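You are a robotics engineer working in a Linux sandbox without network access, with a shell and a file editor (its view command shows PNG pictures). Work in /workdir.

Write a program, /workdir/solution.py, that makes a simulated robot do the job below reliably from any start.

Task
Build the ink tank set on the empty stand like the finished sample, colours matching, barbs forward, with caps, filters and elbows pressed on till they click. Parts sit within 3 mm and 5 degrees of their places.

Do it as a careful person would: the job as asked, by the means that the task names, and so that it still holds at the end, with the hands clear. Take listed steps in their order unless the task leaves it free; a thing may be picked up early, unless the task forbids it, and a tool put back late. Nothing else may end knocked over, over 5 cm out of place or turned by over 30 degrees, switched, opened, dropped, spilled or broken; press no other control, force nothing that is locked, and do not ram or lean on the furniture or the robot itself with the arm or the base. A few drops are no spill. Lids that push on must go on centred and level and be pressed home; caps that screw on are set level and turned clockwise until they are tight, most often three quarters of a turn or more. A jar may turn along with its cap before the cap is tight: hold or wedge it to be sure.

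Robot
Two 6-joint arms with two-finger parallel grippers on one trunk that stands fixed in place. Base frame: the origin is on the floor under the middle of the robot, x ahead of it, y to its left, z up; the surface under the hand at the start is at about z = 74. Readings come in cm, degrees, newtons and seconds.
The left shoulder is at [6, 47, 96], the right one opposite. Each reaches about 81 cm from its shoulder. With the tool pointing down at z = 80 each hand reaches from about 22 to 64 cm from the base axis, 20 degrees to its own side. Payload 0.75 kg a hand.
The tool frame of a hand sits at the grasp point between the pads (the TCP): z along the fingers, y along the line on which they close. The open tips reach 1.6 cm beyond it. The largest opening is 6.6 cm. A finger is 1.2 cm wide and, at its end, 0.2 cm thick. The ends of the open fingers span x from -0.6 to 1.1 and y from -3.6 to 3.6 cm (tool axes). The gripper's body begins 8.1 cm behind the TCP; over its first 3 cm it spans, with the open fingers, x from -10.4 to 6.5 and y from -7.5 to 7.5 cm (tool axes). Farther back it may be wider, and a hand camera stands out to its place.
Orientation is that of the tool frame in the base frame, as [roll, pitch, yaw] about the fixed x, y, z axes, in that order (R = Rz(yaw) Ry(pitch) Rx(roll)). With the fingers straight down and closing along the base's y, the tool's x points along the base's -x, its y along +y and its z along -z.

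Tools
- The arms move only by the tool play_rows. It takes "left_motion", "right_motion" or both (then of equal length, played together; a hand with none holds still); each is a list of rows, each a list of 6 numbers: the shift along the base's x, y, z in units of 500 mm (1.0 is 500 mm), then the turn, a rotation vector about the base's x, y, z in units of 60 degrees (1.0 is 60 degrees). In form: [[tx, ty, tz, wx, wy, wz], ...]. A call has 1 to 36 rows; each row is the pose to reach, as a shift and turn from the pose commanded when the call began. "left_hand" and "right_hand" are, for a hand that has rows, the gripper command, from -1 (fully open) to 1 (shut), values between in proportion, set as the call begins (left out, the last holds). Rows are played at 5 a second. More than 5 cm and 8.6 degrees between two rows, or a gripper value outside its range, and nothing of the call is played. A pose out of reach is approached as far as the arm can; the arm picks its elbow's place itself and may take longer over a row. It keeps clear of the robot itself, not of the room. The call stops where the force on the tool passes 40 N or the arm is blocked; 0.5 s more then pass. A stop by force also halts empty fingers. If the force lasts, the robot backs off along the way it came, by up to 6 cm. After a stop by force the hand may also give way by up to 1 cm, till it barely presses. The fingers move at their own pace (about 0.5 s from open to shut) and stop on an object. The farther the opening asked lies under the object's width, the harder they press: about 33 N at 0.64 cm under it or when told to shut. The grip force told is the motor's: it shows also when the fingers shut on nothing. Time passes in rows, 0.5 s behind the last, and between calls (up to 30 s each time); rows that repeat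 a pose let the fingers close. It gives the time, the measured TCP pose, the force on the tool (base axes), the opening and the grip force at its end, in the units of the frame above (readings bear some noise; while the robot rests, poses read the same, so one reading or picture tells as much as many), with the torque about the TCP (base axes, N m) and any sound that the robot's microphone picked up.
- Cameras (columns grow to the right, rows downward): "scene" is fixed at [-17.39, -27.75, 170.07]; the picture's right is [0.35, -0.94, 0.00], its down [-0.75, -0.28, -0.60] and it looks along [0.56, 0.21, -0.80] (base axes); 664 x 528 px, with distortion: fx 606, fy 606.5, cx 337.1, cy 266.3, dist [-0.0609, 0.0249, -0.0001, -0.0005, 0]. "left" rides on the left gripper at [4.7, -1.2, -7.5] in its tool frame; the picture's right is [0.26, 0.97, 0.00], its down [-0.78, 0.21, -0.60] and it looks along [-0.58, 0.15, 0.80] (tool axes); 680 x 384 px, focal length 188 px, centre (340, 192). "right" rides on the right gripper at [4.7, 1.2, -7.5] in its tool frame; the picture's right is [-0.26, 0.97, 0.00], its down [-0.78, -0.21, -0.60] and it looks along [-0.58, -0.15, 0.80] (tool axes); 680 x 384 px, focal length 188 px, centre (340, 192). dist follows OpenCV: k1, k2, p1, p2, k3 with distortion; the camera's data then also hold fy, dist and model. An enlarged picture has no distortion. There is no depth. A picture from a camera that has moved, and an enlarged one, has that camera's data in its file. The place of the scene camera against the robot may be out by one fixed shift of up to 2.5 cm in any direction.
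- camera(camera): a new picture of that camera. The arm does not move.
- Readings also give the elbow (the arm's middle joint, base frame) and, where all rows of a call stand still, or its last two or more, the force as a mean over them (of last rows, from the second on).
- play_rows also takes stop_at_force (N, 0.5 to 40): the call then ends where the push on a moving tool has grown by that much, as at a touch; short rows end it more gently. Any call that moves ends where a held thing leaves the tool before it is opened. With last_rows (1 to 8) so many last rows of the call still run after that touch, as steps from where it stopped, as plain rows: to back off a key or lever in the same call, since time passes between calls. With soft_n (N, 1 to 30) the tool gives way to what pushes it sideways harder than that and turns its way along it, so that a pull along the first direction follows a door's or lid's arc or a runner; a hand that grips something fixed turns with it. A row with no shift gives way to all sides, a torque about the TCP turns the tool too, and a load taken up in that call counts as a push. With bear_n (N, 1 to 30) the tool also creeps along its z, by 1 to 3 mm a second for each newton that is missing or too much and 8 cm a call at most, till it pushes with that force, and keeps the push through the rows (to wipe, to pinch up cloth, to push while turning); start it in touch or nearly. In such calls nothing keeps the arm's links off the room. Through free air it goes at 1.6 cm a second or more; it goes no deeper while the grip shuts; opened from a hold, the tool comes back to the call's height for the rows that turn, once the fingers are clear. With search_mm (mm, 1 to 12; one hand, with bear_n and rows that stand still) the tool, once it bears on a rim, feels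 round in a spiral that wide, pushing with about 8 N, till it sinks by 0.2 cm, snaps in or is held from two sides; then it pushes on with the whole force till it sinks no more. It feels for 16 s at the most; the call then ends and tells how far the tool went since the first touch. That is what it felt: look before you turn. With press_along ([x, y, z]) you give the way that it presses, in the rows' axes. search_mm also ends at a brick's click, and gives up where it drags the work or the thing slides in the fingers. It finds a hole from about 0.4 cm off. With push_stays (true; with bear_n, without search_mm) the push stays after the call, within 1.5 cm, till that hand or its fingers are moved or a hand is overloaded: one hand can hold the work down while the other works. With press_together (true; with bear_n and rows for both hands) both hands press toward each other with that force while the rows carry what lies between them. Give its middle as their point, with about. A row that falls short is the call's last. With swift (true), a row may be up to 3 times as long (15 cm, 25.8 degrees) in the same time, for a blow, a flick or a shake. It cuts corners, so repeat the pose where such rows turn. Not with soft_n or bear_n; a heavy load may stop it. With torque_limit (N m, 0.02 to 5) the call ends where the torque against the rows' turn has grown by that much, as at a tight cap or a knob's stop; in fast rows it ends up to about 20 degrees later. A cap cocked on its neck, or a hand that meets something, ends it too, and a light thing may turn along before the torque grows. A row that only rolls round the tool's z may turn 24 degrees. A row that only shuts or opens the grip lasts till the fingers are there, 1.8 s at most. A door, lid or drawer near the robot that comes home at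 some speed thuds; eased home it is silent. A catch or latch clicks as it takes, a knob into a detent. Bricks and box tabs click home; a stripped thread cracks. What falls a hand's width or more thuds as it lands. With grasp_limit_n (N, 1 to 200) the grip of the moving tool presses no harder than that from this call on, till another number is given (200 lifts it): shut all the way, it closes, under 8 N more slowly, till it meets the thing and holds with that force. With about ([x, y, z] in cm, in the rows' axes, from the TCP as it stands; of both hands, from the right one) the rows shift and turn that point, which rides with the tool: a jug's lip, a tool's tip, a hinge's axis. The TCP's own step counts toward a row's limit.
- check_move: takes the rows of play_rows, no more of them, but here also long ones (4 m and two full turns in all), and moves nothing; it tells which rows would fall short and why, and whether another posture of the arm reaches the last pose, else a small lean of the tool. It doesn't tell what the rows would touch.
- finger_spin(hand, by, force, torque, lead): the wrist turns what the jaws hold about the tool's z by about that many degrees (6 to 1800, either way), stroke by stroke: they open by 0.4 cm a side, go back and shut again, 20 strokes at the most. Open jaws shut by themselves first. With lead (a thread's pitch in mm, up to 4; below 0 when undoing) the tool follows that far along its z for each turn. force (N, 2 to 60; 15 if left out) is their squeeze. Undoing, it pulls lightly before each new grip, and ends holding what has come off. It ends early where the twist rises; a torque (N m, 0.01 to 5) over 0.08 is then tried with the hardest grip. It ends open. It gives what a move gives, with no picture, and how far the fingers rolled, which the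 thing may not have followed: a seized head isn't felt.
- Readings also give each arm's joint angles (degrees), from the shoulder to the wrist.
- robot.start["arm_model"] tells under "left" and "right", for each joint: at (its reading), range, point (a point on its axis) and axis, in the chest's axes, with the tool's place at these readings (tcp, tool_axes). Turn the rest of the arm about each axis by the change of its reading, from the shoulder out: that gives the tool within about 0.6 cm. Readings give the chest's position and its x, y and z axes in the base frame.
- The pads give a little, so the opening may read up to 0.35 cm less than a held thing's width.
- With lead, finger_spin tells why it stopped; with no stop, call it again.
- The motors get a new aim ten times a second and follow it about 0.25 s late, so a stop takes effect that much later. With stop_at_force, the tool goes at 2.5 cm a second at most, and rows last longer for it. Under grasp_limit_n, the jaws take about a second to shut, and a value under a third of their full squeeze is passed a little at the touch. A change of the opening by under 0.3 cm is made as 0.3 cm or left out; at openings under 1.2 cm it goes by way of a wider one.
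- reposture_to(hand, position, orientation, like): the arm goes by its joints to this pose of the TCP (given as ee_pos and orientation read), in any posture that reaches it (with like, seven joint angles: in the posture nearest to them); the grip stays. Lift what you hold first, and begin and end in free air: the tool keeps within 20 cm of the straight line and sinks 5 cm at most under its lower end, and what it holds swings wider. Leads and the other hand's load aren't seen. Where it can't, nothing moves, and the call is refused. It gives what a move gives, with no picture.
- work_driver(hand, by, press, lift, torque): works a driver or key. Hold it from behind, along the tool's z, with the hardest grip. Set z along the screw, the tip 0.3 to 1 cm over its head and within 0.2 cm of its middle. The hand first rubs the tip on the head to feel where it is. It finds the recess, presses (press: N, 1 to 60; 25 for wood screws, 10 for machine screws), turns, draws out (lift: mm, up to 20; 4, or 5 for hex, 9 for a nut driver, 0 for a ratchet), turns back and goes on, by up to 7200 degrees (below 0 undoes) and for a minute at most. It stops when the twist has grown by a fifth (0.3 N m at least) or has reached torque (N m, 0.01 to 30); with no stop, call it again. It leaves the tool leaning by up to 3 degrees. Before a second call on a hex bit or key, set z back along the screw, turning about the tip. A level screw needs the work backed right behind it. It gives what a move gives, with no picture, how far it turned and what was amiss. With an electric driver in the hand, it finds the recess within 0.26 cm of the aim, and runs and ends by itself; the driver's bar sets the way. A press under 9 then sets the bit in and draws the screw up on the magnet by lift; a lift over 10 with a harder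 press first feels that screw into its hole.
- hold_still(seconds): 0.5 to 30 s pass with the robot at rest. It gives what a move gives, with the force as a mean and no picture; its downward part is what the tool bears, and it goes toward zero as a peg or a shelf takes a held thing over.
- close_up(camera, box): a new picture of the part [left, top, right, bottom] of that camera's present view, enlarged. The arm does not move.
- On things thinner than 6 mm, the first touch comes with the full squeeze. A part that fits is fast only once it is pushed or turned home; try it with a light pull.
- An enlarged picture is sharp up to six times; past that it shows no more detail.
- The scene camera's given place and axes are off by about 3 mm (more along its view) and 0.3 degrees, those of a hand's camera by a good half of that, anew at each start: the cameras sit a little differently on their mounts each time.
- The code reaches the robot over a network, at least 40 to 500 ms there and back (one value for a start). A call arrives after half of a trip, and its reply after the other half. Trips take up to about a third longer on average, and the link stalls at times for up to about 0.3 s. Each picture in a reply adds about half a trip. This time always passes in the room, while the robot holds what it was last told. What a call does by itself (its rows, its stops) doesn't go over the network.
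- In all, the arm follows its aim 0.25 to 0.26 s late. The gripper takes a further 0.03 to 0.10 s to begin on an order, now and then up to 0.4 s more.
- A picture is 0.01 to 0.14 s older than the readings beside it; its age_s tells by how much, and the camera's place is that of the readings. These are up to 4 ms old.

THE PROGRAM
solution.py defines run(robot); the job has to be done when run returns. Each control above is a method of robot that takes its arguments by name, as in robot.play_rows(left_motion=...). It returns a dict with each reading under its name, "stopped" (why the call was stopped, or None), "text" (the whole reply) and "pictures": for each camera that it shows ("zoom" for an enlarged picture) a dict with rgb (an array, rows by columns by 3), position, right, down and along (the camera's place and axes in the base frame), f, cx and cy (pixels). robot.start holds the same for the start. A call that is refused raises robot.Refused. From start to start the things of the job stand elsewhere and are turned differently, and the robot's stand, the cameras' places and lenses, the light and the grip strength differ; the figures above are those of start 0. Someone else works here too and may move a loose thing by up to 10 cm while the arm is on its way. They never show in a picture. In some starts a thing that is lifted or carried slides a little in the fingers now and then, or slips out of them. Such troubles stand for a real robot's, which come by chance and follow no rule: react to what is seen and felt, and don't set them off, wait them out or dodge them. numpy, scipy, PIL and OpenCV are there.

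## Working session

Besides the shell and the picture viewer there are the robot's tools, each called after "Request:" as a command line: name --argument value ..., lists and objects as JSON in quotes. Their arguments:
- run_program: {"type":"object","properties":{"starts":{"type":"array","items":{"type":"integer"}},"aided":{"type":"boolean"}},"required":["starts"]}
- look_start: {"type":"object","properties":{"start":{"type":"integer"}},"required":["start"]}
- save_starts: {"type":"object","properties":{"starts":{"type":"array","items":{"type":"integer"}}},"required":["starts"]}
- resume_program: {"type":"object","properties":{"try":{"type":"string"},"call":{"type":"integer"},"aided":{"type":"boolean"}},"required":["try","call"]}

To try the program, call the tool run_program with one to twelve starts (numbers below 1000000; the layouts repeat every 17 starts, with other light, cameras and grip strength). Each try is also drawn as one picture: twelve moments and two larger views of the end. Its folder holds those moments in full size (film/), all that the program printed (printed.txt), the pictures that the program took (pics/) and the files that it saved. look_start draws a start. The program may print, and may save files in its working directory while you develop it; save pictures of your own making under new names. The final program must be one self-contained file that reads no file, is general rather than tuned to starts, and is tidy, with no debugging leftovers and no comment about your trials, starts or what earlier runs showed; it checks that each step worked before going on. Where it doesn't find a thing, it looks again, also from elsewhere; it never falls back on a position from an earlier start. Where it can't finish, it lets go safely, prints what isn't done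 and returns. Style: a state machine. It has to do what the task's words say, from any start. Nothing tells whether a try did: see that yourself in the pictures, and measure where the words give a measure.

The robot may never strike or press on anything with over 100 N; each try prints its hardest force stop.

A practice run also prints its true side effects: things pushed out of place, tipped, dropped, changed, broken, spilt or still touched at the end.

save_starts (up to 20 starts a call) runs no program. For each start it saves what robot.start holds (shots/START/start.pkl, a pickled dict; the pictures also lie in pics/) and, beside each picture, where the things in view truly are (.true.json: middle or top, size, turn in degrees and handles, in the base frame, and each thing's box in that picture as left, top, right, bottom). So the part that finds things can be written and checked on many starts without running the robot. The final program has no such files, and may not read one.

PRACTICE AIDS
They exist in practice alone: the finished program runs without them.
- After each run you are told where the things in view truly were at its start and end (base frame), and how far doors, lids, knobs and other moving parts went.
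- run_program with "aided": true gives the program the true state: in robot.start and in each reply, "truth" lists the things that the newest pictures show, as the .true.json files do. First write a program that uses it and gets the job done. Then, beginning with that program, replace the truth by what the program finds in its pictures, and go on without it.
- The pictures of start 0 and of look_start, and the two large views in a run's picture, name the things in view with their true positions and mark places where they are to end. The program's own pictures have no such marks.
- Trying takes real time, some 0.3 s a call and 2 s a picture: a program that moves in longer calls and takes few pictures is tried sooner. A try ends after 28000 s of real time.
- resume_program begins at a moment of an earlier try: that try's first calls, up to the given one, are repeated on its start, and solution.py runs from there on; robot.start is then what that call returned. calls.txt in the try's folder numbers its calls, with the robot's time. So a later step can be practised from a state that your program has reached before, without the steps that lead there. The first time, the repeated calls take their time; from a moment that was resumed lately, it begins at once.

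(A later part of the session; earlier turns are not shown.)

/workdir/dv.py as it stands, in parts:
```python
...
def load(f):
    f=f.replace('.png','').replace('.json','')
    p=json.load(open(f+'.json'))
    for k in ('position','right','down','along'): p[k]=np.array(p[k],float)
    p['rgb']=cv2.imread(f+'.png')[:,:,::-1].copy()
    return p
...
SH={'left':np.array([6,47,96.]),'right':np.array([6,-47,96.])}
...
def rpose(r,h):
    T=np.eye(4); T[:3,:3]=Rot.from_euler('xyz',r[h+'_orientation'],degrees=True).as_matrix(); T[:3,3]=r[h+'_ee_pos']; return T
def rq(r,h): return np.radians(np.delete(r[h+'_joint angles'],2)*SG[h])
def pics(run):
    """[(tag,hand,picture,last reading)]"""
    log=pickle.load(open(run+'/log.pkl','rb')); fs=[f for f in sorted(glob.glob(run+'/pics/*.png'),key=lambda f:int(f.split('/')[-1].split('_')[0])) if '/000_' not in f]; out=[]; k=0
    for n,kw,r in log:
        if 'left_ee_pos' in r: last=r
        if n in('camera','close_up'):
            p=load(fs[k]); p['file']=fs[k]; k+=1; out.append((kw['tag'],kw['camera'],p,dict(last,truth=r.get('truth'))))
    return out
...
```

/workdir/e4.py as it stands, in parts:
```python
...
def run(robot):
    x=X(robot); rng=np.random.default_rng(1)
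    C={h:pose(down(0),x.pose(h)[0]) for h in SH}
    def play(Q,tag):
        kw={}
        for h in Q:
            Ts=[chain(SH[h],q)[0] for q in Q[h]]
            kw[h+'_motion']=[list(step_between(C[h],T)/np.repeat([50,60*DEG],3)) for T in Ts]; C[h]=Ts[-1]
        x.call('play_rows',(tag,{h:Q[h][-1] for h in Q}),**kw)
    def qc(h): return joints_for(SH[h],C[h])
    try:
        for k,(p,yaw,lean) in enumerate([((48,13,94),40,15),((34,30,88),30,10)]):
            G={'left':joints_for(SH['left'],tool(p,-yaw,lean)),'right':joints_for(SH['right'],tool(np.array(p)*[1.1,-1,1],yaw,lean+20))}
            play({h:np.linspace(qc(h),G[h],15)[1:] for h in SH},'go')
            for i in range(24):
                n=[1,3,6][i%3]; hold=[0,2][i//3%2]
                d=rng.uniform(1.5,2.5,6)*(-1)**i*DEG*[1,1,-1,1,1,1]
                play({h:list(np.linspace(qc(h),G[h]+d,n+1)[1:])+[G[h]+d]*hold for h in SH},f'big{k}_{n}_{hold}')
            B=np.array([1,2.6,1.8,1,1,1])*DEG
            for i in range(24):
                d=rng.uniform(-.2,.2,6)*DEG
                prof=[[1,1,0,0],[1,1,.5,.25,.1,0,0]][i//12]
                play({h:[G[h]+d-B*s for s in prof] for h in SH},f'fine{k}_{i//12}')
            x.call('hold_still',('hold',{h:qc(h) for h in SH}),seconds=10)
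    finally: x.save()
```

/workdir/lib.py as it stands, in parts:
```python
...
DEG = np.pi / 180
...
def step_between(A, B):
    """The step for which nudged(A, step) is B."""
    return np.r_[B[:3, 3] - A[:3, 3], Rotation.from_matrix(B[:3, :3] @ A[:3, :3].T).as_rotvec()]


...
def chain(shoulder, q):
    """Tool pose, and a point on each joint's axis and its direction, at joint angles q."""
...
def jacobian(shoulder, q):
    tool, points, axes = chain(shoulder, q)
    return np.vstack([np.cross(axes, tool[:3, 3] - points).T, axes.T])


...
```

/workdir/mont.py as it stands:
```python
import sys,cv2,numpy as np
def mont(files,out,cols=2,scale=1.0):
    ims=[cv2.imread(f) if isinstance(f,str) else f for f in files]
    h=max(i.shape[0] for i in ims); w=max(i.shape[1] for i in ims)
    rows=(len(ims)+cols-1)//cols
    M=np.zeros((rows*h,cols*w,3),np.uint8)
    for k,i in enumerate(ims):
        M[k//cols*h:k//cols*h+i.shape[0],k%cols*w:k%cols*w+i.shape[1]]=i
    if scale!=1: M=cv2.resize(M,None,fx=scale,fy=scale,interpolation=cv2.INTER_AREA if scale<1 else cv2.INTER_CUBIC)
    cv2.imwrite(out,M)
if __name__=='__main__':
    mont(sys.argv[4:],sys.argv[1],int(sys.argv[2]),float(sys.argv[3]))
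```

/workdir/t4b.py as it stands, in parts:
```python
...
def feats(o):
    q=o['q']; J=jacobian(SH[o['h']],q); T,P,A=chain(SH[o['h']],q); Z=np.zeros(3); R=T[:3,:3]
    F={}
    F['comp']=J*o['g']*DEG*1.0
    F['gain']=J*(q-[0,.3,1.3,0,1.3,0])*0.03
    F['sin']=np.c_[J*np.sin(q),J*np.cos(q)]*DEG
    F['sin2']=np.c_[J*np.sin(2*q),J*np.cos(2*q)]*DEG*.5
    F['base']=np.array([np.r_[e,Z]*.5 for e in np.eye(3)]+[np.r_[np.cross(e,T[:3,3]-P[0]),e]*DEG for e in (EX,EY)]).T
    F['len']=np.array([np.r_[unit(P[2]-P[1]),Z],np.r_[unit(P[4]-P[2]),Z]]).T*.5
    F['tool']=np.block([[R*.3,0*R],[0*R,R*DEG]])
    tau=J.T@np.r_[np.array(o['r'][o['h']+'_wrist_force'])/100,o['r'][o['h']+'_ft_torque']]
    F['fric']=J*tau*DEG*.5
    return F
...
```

Request:
run_program --starts '[0,3,5,17]'

```text
start 0: the program crashed; ended at 25 s after 14 calls; force stops 0; side effects: none; picture: runs/006_start0/film.png
truly, at the start (base frame, cm): tank cover plate middle [46.0, -17.0, 75.1], turned 0.0 degrees; black square tank middle [47.9, 36.8, 78.8], turned -159.0 degrees; blue square tank middle [42.3, 3.2, 78.8], turned 171.0 degrees; red square tank middle [49.5, 14.0, 78.8], turned -147.0 degrees; yellow square tank middle [40.5, 41.3, 78.8], turned -179.0 degrees; black filler cap middle [32.7, -27.3, 74.8], turned 151.0 degrees; white disc filter middle [49.2, -26.7, 75.3], turned -170.0 degrees; black outlet elbow middle [33.9, -16.3, 75.0], turned -66.0 degrees; blue filler cap middle [54.1, -42.3, 74.8], turned -66.0 degrees; white disc filter middle [33.5, -11.6, 75.3], turned -168.0 degrees; blue outlet elbow middle [42.4, -25.1, 75.0], turned -13.0 degrees; red filler cap middle [39.6, -3.2, 74.8], turned 93.0 degrees; white disc filter middle [55.8, -47.6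, 75.3], turned 154.0 degrees; red outlet elbow middle [37.4, -28.9, 74.6], turned 173.0 degrees; yellow filler cap middle [33.7, -32.7, 74.8], turned -145.0 degrees; white disc filter middle [37.8, -23.2, 75.3], turned -141.0 degrees
truly, at the end (base frame, cm): tank cover plate middle [46.0, -17.0, 75.1], turned 0.0 degrees; black square tank middle [47.9, 36.8, 78.8], turned -159.0 degrees; blue square tank middle [42.3, 3.2, 78.8], turned 171.0 degrees; red square tank middle [49.5, 14.0, 78.8], turned -147.0 degrees; yellow square tank middle [40.5, 41.3, 78.8], turned -179.0 degrees; black filler cap middle [32.7, -27.3, 74.8], turned 151.0 degrees; white disc filter middle [49.2, -26.7, 75.3], turned -170.0 degrees; black outlet elbow middle [33.9, -16.3, 75.0], turned -66.0 degrees; white disc filter middle [33.5, -11.6, 75.3], turned -168.0 degrees; blue outlet elbow middle [42.4, -25.1, 75.0], turned -13.0 degrees; red filler cap middle [39.6, -3.2, 74.8], turned 93.0 degrees; red outlet elbow middle [37.4, -28.9, 74.6], turned 173.0 degrees; yellow filler cap middle [33.7, -32.7, 74.8], turned -145.0 degrees; white disc filter middle [37.8, -23.2, 75.3], turned -141.0 degrees; funnel middle [62.5, -16.5, 76.9], turned -70.0 degrees; sample tank set middle [59.5, 18.8, 81.1], turned -90.0 degrees
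Traceback (most recent call last):
  File "solution.py", line 168, in run
    play({h:list(np.linspace(qc(h),G[h]+d,n+1)[1:])+[G[h]+d]*hold for h in SH},f'big{k}_{n}_{hold}')
    ~~~~^^^^^^^^^^^^^^^^^^^^^^^^^^^^^^^^^^^^^^^^^^^^^^^^^^^^^^^^^^^^^^^^^^^^^^^^^^^^^^^^^^^^^^^^^^^^
  File "solution.py", line 159, in play
    x.call('play_rows',(tag,{h:Q[h][-1] for h in Q}),**kw)
    ~~~~~~^^^^^^^^^^^^^^^^^^^^^^^^^^^^^^^^^^^^^^^^^^^^^^^^
  File "solution.py", line 14, in call
    r=getattr(s.robot,name)(**kw); s.n+=1
Refused: row 1 steps farther than a row can; nothing moved

start 3: the program crashed; ended at 22 s after 14 calls; force stops 0; side effects: none; picture: runs/006_start3/film.png
truly, at the start (base frame, cm): tank cover plate middle [45.0, 2.6, 75.1], turned -75.0 degrees; black square tank middle [41.0, 16.8, 78.8], turned -29.0 degrees; blue square tank middle [41.7, 31.3, 78.8], turned -145.0 degrees; red square tank middle [41.3, 42.2, 78.8], turned 3.0 degrees; yellow square tank middle [56.2, 39.8, 78.8], turned -45.0 degrees; black filler cap middle [37.6, -35.0, 74.8], turned 145.0 degrees; white disc filter middle [45.7, -8.9, 75.3], turned -107.0 degrees; black outlet elbow middle [49.2, -14.4, 75.0], turned -25.0 degrees; blue filler cap middle [39.9, -18.4, 74.8], turned -77.0 degrees; white disc filter middle [58.6, -11.3, 75.3], turned 9.0 degrees; blue outlet elbow middle [42.0, -45.6, 75.0], turned 92.0 degrees; red filler cap middle [51.5, -30.2, 75.4], turned 89.0 degrees; white disc filter middle [37.6, -38.7, 75.3], turned -90.0 degrees; red outlet elbow middle [53.1, -9.3, 75.0], turned 119.0 degrees; yellow filler cap middle [54.9, -31.0, 75.4], turned -70.0 degrees; white disc filter middle [52.0, -19.1, 75.3], turned -77.0 degrees
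truly, at the end (base frame, cm): tank cover plate middle [45.0, 2.6, 75.1], turned -75.0 degrees; black square tank middle [41.0, 16.8, 78.8], turned -29.0 degrees; blue square tank middle [41.7, 31.3, 78.8], turned -145.0 degrees; red square tank middle [41.3, 42.2, 78.8], turned 3.0 degrees; yellow square tank middle [56.2, 39.8, 78.8], turned -45.0 degrees; black filler cap middle [37.6, -35.0, 74.8], turned 145.0 degrees; white disc filter middle [45.7, -8.9, 75.3], turned -107.0 degrees; black outlet elbow middle [49.2, -14.4, 75.0], turned -25.0 degrees; blue filler cap middle [39.9, -18.4, 74.8], turned -77.0 degrees; white disc filter middle [58.6, -11.3, 75.3], turned 9.0 degrees; blue outlet elbow middle [42.0, -45.6, 75.0], turned 92.0 degrees; red filler cap middle [51.5, -30.2, 75.4], turned 89.0 degrees; white disc filter middle [37.6, -38.7, 75.3], turned -90.0 degrees; red outlet elbow middle [53.1, -9.3, 75.0], turned 119.0 degrees; yellow filler cap middle [54.9, -31.0, 75.4], turned -70.0 degrees; white disc filter middle [52.0, -19.1, 75.3], turned -77.0 degrees
Traceback (most recent call last):
  File "solution.py", line 168, in run
    play({h:list(np.linspace(qc(h),G[h]+d,n+1)[1:])+[G[h]+d]*hold for h in SH},f'big{k}_{n}_{hold}')
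    ~~~~^^^^^^^^^^^^^^^^^^^^^^^^^^^^^^^^^^^^^^^^^^^^^^^^^^^^^^^^^^^^^^^^^^^^^^^^^^^^^^^^^^^^^^^^^^^^
  File "solution.py", line 159, in play
    x.call('play_rows',(tag,{h:Q[h][-1] for h in Q}),**kw)
    ~~~~~~^^^^^^^^^^^^^^^^^^^^^^^^^^^^^^^^^^^^^^^^^^^^^^^^
  File "solution.py", line 14, in call
    r=getattr(s.robot,name)(**kw); s.n+=1
Refused: row 1 steps farther than a row can; nothing moved

start 5: the program crashed; ended at 25 s after 14 calls; force stops 0; side effects: none; picture: runs/006_start5/film.png
truly, at the start (base frame, cm): tank cover plate middle [45.1, 5.6, 75.1], turned -82.0 degrees; black square tank middle [50.4, 44.3, 78.8], turned 17.0 degrees; blue square tank middle [52.4, 30.3, 78.8], turned 137.0 degrees; red square tank middle [43.5, 30.2, 78.8], turned -128.0 degrees; yellow square tank middle [52.6, 21.0, 78.8], turned -71.0 degrees; black filler cap middle [42.9, -19.5, 74.8], turned 138.0 degrees; white disc filter middle [38.1, -39.2, 75.3], turned 19.0 degrees; black outlet elbow middle [60.4, -44.5, 75.0], turned 53.0 degrees; blue filler cap middle [43.3, -43.8, 75.4], turned -38.0 degrees; white disc filter middle [38.6, -29.1, 75.3], turned 166.0 degrees; blue outlet elbow middle [51.9, -36.2, 75.6], turned -28.0 degrees; red filler cap middle [50.0, -22.4, 74.8], turned -25.0 degrees; white disc filter middle [60.6, -37.8, 75.3], turned -125.0 degrees; red outlet elbow middle [38.1, -25.5, 75.0], turned 81.0 degrees; yellow filler cap middle [54.3, -12.2, 74.8], turned -94.0 degrees; white disc filter middle [53.2, -47.5, 75.3], turned 108.0 degrees
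truly, at the end (base frame, cm): tank cover plate middle [45.1, 5.6, 75.1], turned -82.0 degrees; black square tank middle [50.4, 44.3, 78.8], turned 17.0 degrees; blue square tank middle [52.4, 30.3, 78.8], turned 137.0 degrees; red square tank middle [43.5, 30.2, 78.8], turned -128.0 degrees; yellow square tank middle [52.6, 21.0, 78.8], turned -71.0 degrees; black filler cap middle [42.9, -19.5, 74.8], turned 138.0 degrees; white disc filter middle [38.1, -39.2, 75.3], turned 19.0 degrees; black outlet elbow middle [60.4, -44.5, 75.0], turned 53.0 degrees; blue filler cap middle [43.3, -43.8, 75.4], turned -38.0 degrees; white disc filter middle [38.6, -29.1, 75.3], turned 166.0 degrees; blue outlet elbow middle [51.9, -36.2, 75.6], turned -28.0 degrees; red filler cap middle [50.0, -22.4, 74.8], turned -25.0 degrees; white disc filter middle [60.6, -37.8, 75.3], turned -125.0 degrees; red outlet elbow middle [38.1, -25.5, 75.0], turned 81.0 degrees; yellow filler cap middle [54.3, -12.2, 74.8], turned -94.0 degrees; white disc filter middle [53.2, -47.5, 75.3], turned 108.0 degrees
Traceback (most recent call last):
  File "solution.py", line 168, in run
    play({h:list(np.linspace(qc(h),G[h]+d,n+1)[1:])+[G[h]+d]*hold for h in SH},f'big{k}_{n}_{hold}')
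    ~~~~^^^^^^^^^^^^^^^^^^^^^^^^^^^^^^^^^^^^^^^^^^^^^^^^^^^^^^^^^^^^^^^^^^^^^^^^^^^^^^^^^^^^^^^^^^^^
  File "solution.py", line 159, in play
    x.call('play_rows',(tag,{h:Q[h][-1] for h in Q}),**kw)
    ~~~~~~^^^^^^^^^^^^^^^^^^^^^^^^^^^^^^^^^^^^^^^^^^^^^^^^
  File "solution.py", line 14, in call
    r=getattr(s.robot,name)(**kw); s.n+=1
Refused: row 1 steps farther than a row can; nothing moved

start 17: the program crashed; ended at 21 s after 14 calls; force stops 0; side effects: none; picture: runs/006_start17/film.png
truly, at the start (base frame, cm): tank cover plate middle [46.0, -17.0, 75.1], turned 0.0 degrees; black square tank middle [47.9, 36.8, 78.8], turned -159.0 degrees; blue square tank middle [42.3, 3.2, 78.8], turned 171.0 degrees; red square tank middle [49.5, 14.0, 78.8], turned -147.0 degrees; yellow square tank middle [40.5, 41.3, 78.8], turned -179.0 degrees; black filler cap middle [32.8, -27.3, 74.8], turned 151.0 degrees; white disc filter middle [49.2, -26.7, 75.3], turned -169.0 degrees; black outlet elbow middle [33.9, -16.3, 75.0], turned -66.0 degrees; blue filler cap middle [54.1, -42.3, 74.8], turned -66.0 degrees; white disc filter middle [33.5, -11.6, 75.3], turned -168.0 degrees; blue outlet elbow middle [42.4, -25.1, 75.0], turned -13.0 degrees; red filler cap middle [39.6, -3.2, 74.8], turned 93.0 degrees; white disc filter middle [55.8, -47.6, 75.3], turned 154.0 degrees; red outlet elbow middle [37.4, -28.8, 74.6], turned 173.0 degrees; yellow filler cap middle [33.7, -32.7, 74.8], turned -145.0 degrees; white disc filter middle [37.8, -23.2, 75.3], turned -141.0 degrees
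truly, at the end (base frame, cm): tank cover plate middle [46.0, -17.0, 75.1], turned 0.0 degrees; black square tank middle [47.9, 36.8, 78.8], turned -159.0 degrees; blue square tank middle [42.3, 3.2, 78.8], turned 171.0 degrees; red square tank middle [49.5, 14.0, 78.8], turned -147.0 degrees; yellow square tank middle [40.5, 41.3, 78.8], turned -179.0 degrees; black filler cap middle [32.8, -27.3, 74.8], turned 151.0 degrees; white disc filter middle [49.2, -26.7, 75.3], turned -169.0 degrees; black outlet elbow middle [33.9, -16.3, 75.0], turned -66.0 degrees; blue filler cap middle [54.1, -42.3, 74.8], turned -66.0 degrees; white disc filter middle [33.5, -11.6, 75.3], turned -168.0 degrees; blue outlet elbow middle [42.4, -25.1, 75.0], turned -13.0 degrees; red filler cap middle [39.6, -3.2, 74.8], turned 93.0 degrees; white disc filter middle [55.8, -47.6, 75.3], turned 154.0 degrees; red outlet elbow middle [37.4, -28.8, 74.6], turned 173.0 degrees; yellow filler cap middle [33.7, -32.7, 74.8], turned -145.0 degrees; white disc filter middle [37.8, -23.2, 75.3], turned -141.0 degrees
Traceback (most recent call last):
  File "solution.py", line 168, in run
    play({h:list(np.linspace(qc(h),G[h]+d,n+1)[1:])+[G[h]+d]*hold for h in SH},f'big{k}_{n}_{hold}')
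    ~~~~^^^^^^^^^^^^^^^^^^^^^^^^^^^^^^^^^^^^^^^^^^^^^^^^^^^^^^^^^^^^^^^^^^^^^^^^^^^^^^^^^^^^^^^^^^^^
  File "solution.py", line 159, in play
    x.call('play_rows',(tag,{h:Q[h][-1] for h in Q}),**kw)
    ~~~~~~^^^^^^^^^^^^^^^^^^^^^^^^^^^^^^^^^^^^^^^^^^^^^^^^
  File "solution.py", line 14, in call
    r=getattr(s.robot,name)(**kw); s.n+=1
Refused: row 1 steps farther than a row can; nothing moved
```

```bash
cd /workdir; cat > t5.py <<'E'
from dv import *; from lib import *
import collections
np.set_printoptions(precision=2)
def fq(r,h):
    q=rq(r,h); J=jacobian(SH[h],q)/np.repeat([.015,.04*DEG],3)[:,None]; e=step_between(chain(SH[h],q)[0],rpose(r,h))/np.repeat([.015,.04*DEG],3)
    return q+np.linalg.solve(J.T@J+np.eye(6)/(.04*DEG)**2,J.T@e)
for run in sorted(glob.glob('runs/006_*')):
    log=pickle.load(open(run+'/log.pkl','rb'))
    for h in SH:
        D=collections.defaultdict(list); TA=[];LG=[]; PE=collections.defaultdict(list)
        for n,kw,r in log[1:]:
            tag,Q=kw['tag']; q=fq(r,h); lag=(Q[h]-q)/DEG
            if tag=='hold' and run.endswith('t0'): print('creep',step_between(prevT,rpose(r,h))[:3])
            D[tag].append(lag); prevT=rpose(r,h); PE[tag].append(step_between(chain(SH[h],Q[h])[0],prevT)[:3])
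            if tag.startswith('big0'): TA.append(jacobian(SH[h],q).T@np.r_[np.array(r[h+'_wrist_force'])/100,r[h+'_ft_torque']]); LG.append(lag)
            if tag.startswith('big'): D[tag[:4]].append(lag)
        sg=(-1.)**np.arange(24)[:,None]*[1,1,-1,1,1,1]
        print(run[9:],h,'d0',(D['big0']*sg).mean(0),'d1',(D['big1']*sg).mean(0),'bias0',np.mean(D['big0'],0),'bias1',np.mean(D['big1'],0),'tau',(TA*sg).mean(0))
        print('     land std cm',*[np.std(PE[k],0) for k in('fine0_0','fine0_1','fine1_0','fine1_1')])
        if run.endswith('t0') and h=='left': print(((D['big0']-np.mean(D['big0'],0))*sg).reshape(4,6,6).mean(0)); print(np.std(D['fine0_0'],0),np.std(D['fine0_1'],0))
E
python3 t5.py
```

```text
Traceback (most recent call last):
  File "/workdir/t5.py", line 18, in <module>
    print(run[9:],h,'d0',(D['big0']*sg).mean(0),'d1',(D['big1']*sg).mean(0),'bias0',np.mean(D['big0'],0),'bias1',np.mean(D['big1'],0),'tau',(TA*sg).mean(0))
                          ~~~~~~~~~^~~
ValueError: operands could not be broadcast together with shapes (12,6) (24,6) 
```

```bash
cd /workdir; rm -r runs/006*; sed -i 's/n=\[1,3,6\]/n=[2,4,8]/' e4.py; cat xlib.py src/a_base.py src/b_kin.py e4.py > solution.py; sed -i 's/006_/007_/' t5.py
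```

```text
(no output)
```

Request:
run_program --starts '[0,3,5]'

```text
start 0: the program ran to its end; ended at 216 s after 100 calls; force stops 0; side effects: none; picture: runs/007_start0/film.png
truly, at the start (base frame, cm): tank cover plate middle [46.0, -17.0, 75.1], turned 0.0 degrees; black square tank middle [47.9, 36.8, 78.8], turned -159.0 degrees; blue square tank middle [42.3, 3.2, 78.8], turned 171.0 degrees; red square tank middle [49.5, 14.0, 78.8], turned -147.0 degrees; yellow square tank middle [40.5, 41.3, 78.8], turned -179.0 degrees; black filler cap middle [32.7, -27.3, 74.8], turned 151.0 degrees; white disc filter middle [49.2, -26.7, 75.3], turned -170.0 degrees; black outlet elbow middle [33.9, -16.3, 75.0], turned -66.0 degrees; blue filler cap middle [54.1, -42.3, 74.8], turned -66.0 degrees; white disc filter middle [33.5, -11.6, 75.3], turned -168.0 degrees; blue outlet elbow middle [42.4, -25.1, 75.0], turned -13.0 degrees; red filler cap middle [39.6, -3.2, 74.8], turned 93.0 degrees; white disc filter middle [55.8, -47.6, 75.3], turned 154.0 degrees; red outlet elbow middle [37.4, -28.9, 74.6], turned 173.0 degrees; yellow filler cap middle [33.7, -32.7, 74.8], turned -145.0 degrees; white disc filter middle [37.8, -23.2, 75.3], turned -141.0 degrees
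truly, at the end (base frame, cm): tank cover plate middle [46.0, -17.0, 75.1], turned 0.0 degrees; black square tank middle [47.9, 36.8, 78.8], turned -159.0 degrees; blue square tank middle [42.3, 3.2, 78.8], turned 171.0 degrees; red square tank middle [49.5, 14.0, 78.8], turned -147.0 degrees; yellow square tank middle [40.5, 41.3, 78.8], turned -179.0 degrees; black filler cap middle [32.7, -27.3, 74.8], turned 151.0 degrees; white disc filter middle [49.2, -26.7, 75.3], turned -170.0 degrees; black outlet elbow middle [33.9, -16.3, 75.0], turned -66.0 degrees; blue filler cap middle [54.1, -42.3, 74.8], turned -66.0 degrees; white disc filter middle [33.5, -11.6, 75.3], turned -168.0 degrees; blue outlet elbow middle [42.4, -25.1, 75.0], turned -13.0 degrees; red filler cap middle [39.6, -3.2, 74.8], turned 93.0 degrees; white disc filter middle [55.8, -47.6, 75.3], turned 154.0 degrees; red outlet elbow middle [37.4, -28.9, 74.6], turned 173.0 degrees; yellow filler cap middle [33.7, -32.7, 74.8], turned -145.0 degrees; white disc filter middle [37.8, -23.2, 75.3], turned -141.0 degrees

start 3: the program ran to its end; ended at 199 s after 100 calls; force stops 0; side effects: none; picture: runs/007_start3/film.png
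truly, at the start (base frame, cm): tank cover plate middle [45.0, 2.6, 75.1], turned -75.0 degrees; black square tank middle [41.0, 16.8, 78.8], turned -29.0 degrees; blue square tank middle [41.7, 31.3, 78.8], turned -145.0 degrees; red square tank middle [41.3, 42.2, 78.8], turned 3.0 degrees; yellow square tank middle [56.2, 39.8, 78.8], turned -45.0 degrees; black filler cap middle [37.6, -35.0, 74.8], turned 145.0 degrees; white disc filter middle [45.7, -8.9, 75.3], turned -107.0 degrees; black outlet elbow middle [49.2, -14.4, 75.0], turned -25.0 degrees; blue filler cap middle [39.9, -18.4, 74.8], turned -77.0 degrees; white disc filter middle [58.6, -11.3, 75.3], turned 9.0 degrees; blue outlet elbow middle [42.0, -45.6, 75.0], turned 92.0 degrees; red filler cap middle [51.5, -30.2, 75.4], turned 89.0 degrees; white disc filter middle [37.6, -38.7, 75.3], turned -90.0 degrees; red outlet elbow middle [53.1, -9.3, 75.0], turned 119.0 degrees; yellow filler cap middle [54.9, -31.0, 75.4], turned -70.0 degrees; white disc filter middle [52.0, -19.1, 75.3], turned -77.0 degrees
truly, at the end (base frame, cm): tank cover plate middle [45.0, 2.6, 75.1], turned -75.0 degrees; black square tank middle [41.0, 16.8, 78.8], turned -29.0 degrees; blue square tank middle [41.7, 31.3, 78.8], turned -145.0 degrees; red square tank middle [41.3, 42.2, 78.8], turned 3.0 degrees; yellow square tank middle [56.2, 39.8, 78.8], turned -45.0 degrees; black filler cap middle [37.6, -35.0, 74.8], turned 145.0 degrees; white disc filter middle [45.7, -8.9, 75.3], turned -107.0 degrees; black outlet elbow middle [49.2, -14.4, 75.0], turned -25.0 degrees; blue filler cap middle [39.9, -18.4, 74.8], turned -77.0 degrees; white disc filter middle [58.6, -11.3, 75.3], turned 9.0 degrees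; blue outlet elbow middle [42.0, -45.6, 75.0], turned 92.0 degrees; red filler cap middle [51.5, -30.2, 75.4], turned 89.0 degrees; white disc filter middle [37.6, -38.7, 75.3], turned -90.0 degrees; red outlet elbow middle [53.1, -9.3, 75.0], turned 119.0 degrees; yellow filler cap middle [54.9, -31.0, 75.4], turned -70.0 degrees; white disc filter middle [52.0, -19.1, 75.3], turned -77.0 degrees

start 5: the program ran to its end; ended at 219 s after 100 calls; force stops 0; side effects: none; picture: runs/007_start5/film.png
truly, at the start (base frame, cm): tank cover plate middle [45.1, 5.6, 75.1], turned -82.0 degrees; black square tank middle [50.4, 44.3, 78.8], turned 17.0 degrees; blue square tank middle [52.4, 30.3, 78.8], turned 137.0 degrees; red square tank middle [43.5, 30.2, 78.8], turned -128.0 degrees; yellow square tank middle [52.6, 21.0, 78.8], turned -71.0 degrees; black filler cap middle [42.9, -19.5, 74.8], turned 138.0 degrees; white disc filter middle [38.1, -39.2, 75.3], turned 19.0 degrees; black outlet elbow middle [60.4, -44.5, 75.0], turned 53.0 degrees; blue filler cap middle [43.3, -43.8, 75.4], turned -38.0 degrees; white disc filter middle [38.6, -29.1, 75.3], turned 166.0 degrees; blue outlet elbow middle [51.9, -36.2, 75.6], turned -28.0 degrees; red filler cap middle [50.0, -22.4, 74.8], turned -25.0 degrees; white disc filter middle [60.6, -37.8, 75.3], turned -125.0 degrees; red outlet elbow middle [38.1, -25.5, 75.0], turned 81.0 degrees; yellow filler cap middle [54.3, -12.2, 74.8], turned -94.0 degrees; white disc filter middle [53.2, -47.5, 75.3], turned 108.0 degrees
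truly, at the end (base frame, cm): tank cover plate middle [45.1, 5.6, 75.1], turned -82.0 degrees; black square tank middle [50.4, 44.3, 78.8], turned 17.0 degrees; blue square tank middle [52.4, 30.3, 78.8], turned 137.0 degrees; red square tank middle [43.5, 30.2, 78.8], turned -128.0 degrees; yellow square tank middle [52.6, 21.0, 78.8], turned -71.0 degrees; black filler cap middle [42.9, -19.5, 74.8], turned 138.0 degrees; white disc filter middle [38.1, -39.2, 75.3], turned 19.0 degrees; black outlet elbow middle [60.4, -44.5, 75.0], turned 53.0 degrees; blue filler cap middle [43.3, -43.8, 75.4], turned -38.0 degrees; white disc filter middle [38.6, -29.1, 75.3], turned 166.0 degrees; blue outlet elbow middle [51.9, -36.2, 75.6], turned -28.0 degrees; red filler cap middle [50.0, -22.4, 74.8], turned -25.0 degrees; white disc filter middle [60.6, -37.8, 75.3], turned -125.0 degrees; red outlet elbow middle [38.1, -25.5, 75.0], turned 81.0 degrees; yellow filler cap middle [54.3, -12.2, 74.8], turned -94.0 degrees; white disc filter middle [53.2, -47.5, 75.3], turned 108.0 degrees
```

```bash
cd /workdir; python3 t5.py;  ls -la --time-style=full-iso runs/007*/log.pkl
```

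```text
creep [-0.03  0.11 -0.25]
creep [-0.04  0.11 -0.13]
start0 left d0 [0.02 0.82 0.34 0.26 0.18 0.07] d1 [ 0.13  0.52  0.41  0.29  0.3  -0.06] bias0 [-0.15 -0.63  0.58  0.4  -1.47 -0.59] bias1 [-0.3   0.72  0.35  0.56 -2.01 -0.96] tau [ 0.1   0.27 -1.77 -0.03  1.21 -0.03]
     land std cm [0.07 0.08 0.12] [0.02 0.05 0.08] [0.05 0.04 0.06] [0.04 0.06 0.04]
[[-0.08  0.85  0.38  0.28  0.22  0.18]
 [ 0.04  0.88  0.48  0.26  0.31  0.01]
 [ 0.08  0.8   0.3   0.29  0.12 -0.03]
 [-0.07  0.78  0.27  0.27  0.17  0.19]
 [ 0.07  0.81  0.33  0.2   0.2   0.07]
 [ 0.09  0.8   0.26  0.24  0.06  0.02]]
[0.1  0.16 0.19 0.1  0.16 0.18] [0.04 0.1  0.13 0.07 0.11 0.13]
creep [-0.11  0.   -0.24]
creep [-0.11 -0.03 -0.13]
start0 right d0 [ 0.06  0.88  0.5   0.3   0.38 -0.02] d1 [ 0.16  0.48  0.39  0.43  0.3  -0.25] bias0 [ 0.1  -0.86  0.04 -0.36 -0.76  0.5 ] bias1 [ 0.16  0.24 -0.05 -0.73 -1.11  1.08] tau [ 0.13 -0.05 -1.42 -0.05  0.84 -0.04]
     land std cm [0.06 0.06 0.11] [0.06 0.03 0.04] [0.09 0.06 0.04] [0.05 0.05 0.05]
start3 left d0 [0.06 0.88 0.5  0.21 0.26 0.06] d1 [0.16 0.5  0.45 0.18 0.23 0.05] bias0 [-0.01 -0.8   0.29  0.18 -1.13 -0.28] bias1 [-0.23  0.35  0.11  0.41 -1.5  -0.69] tau [ 0.01  0.36 -1.82 -0.03  1.22 -0.02]
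     land std cm [0.12 0.15 0.13] [0.07 0.06 0.07] [0.12 0.13 0.14] [0.06 0.04 0.05]
start3 right d0 [0.02 0.85 0.43 0.25 0.23 0.02] d1 [ 0.07  0.53  0.47  0.49  0.32 -0.35] bias0 [ 0.03 -0.8   0.36 -0.25 -1.25  0.56] bias1 [ 0.04  0.53  0.16 -0.45 -1.71  0.82] tau [ 0.16 -0.15 -1.42 -0.03  0.88 -0.02]
     land std cm [0.17 0.13 0.15] [0.05 0.07 0.06] [0.09 0.11 0.07] [0.06 0.05 0.04]
start5 left d0 [0.03 0.87 0.37 0.21 0.23 0.1 ] d1 [0.18 0.55 0.47 0.23 0.34 0.08] bias0 [-0.17 -0.51  0.29  0.43 -1.36 -0.68] bias1 [-0.28  0.67  0.28  0.54 -1.9  -1.05] tau [ 0.12  0.19 -1.58 -0.01  1.1  -0.03]
     land std cm [0.18 0.13 0.09] [0.08 0.07 0.09] [0.07 0.11 0.13] [0.05 0.06 0.07]
start5 right d0 [-0.01  0.84  0.46  0.32  0.24 -0.08] d1 [0.17 0.42 0.43 0.13 0.31 0.06] bias0 [ 0.06 -1.21  0.52 -0.07 -1.05  0.27] bias1 [-0.07 -0.05  0.25  0.17 -1.31 -0.01] tau [ 0.24 -0.04 -1.52 -0.02  0.92 -0.03]
     land std cm [0.21 0.16 0.15] [0.07 0.05 0.07] [0.16 0.15 0.13] [0.04 0.05 0.06]
-rw-r--r-- 1 agent agent 358513 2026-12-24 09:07:50.430693370 +0000 runs/007_start0/log.pkl
-rw-r--r-- 1 agent agent 358591 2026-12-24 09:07:43.894693664 +0000 runs/007_start3/log.pkl
-rw-r--r-- 1 agent agent 358550 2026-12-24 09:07:53.478693233 +0000 runs/007_start5/log.pkl
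```

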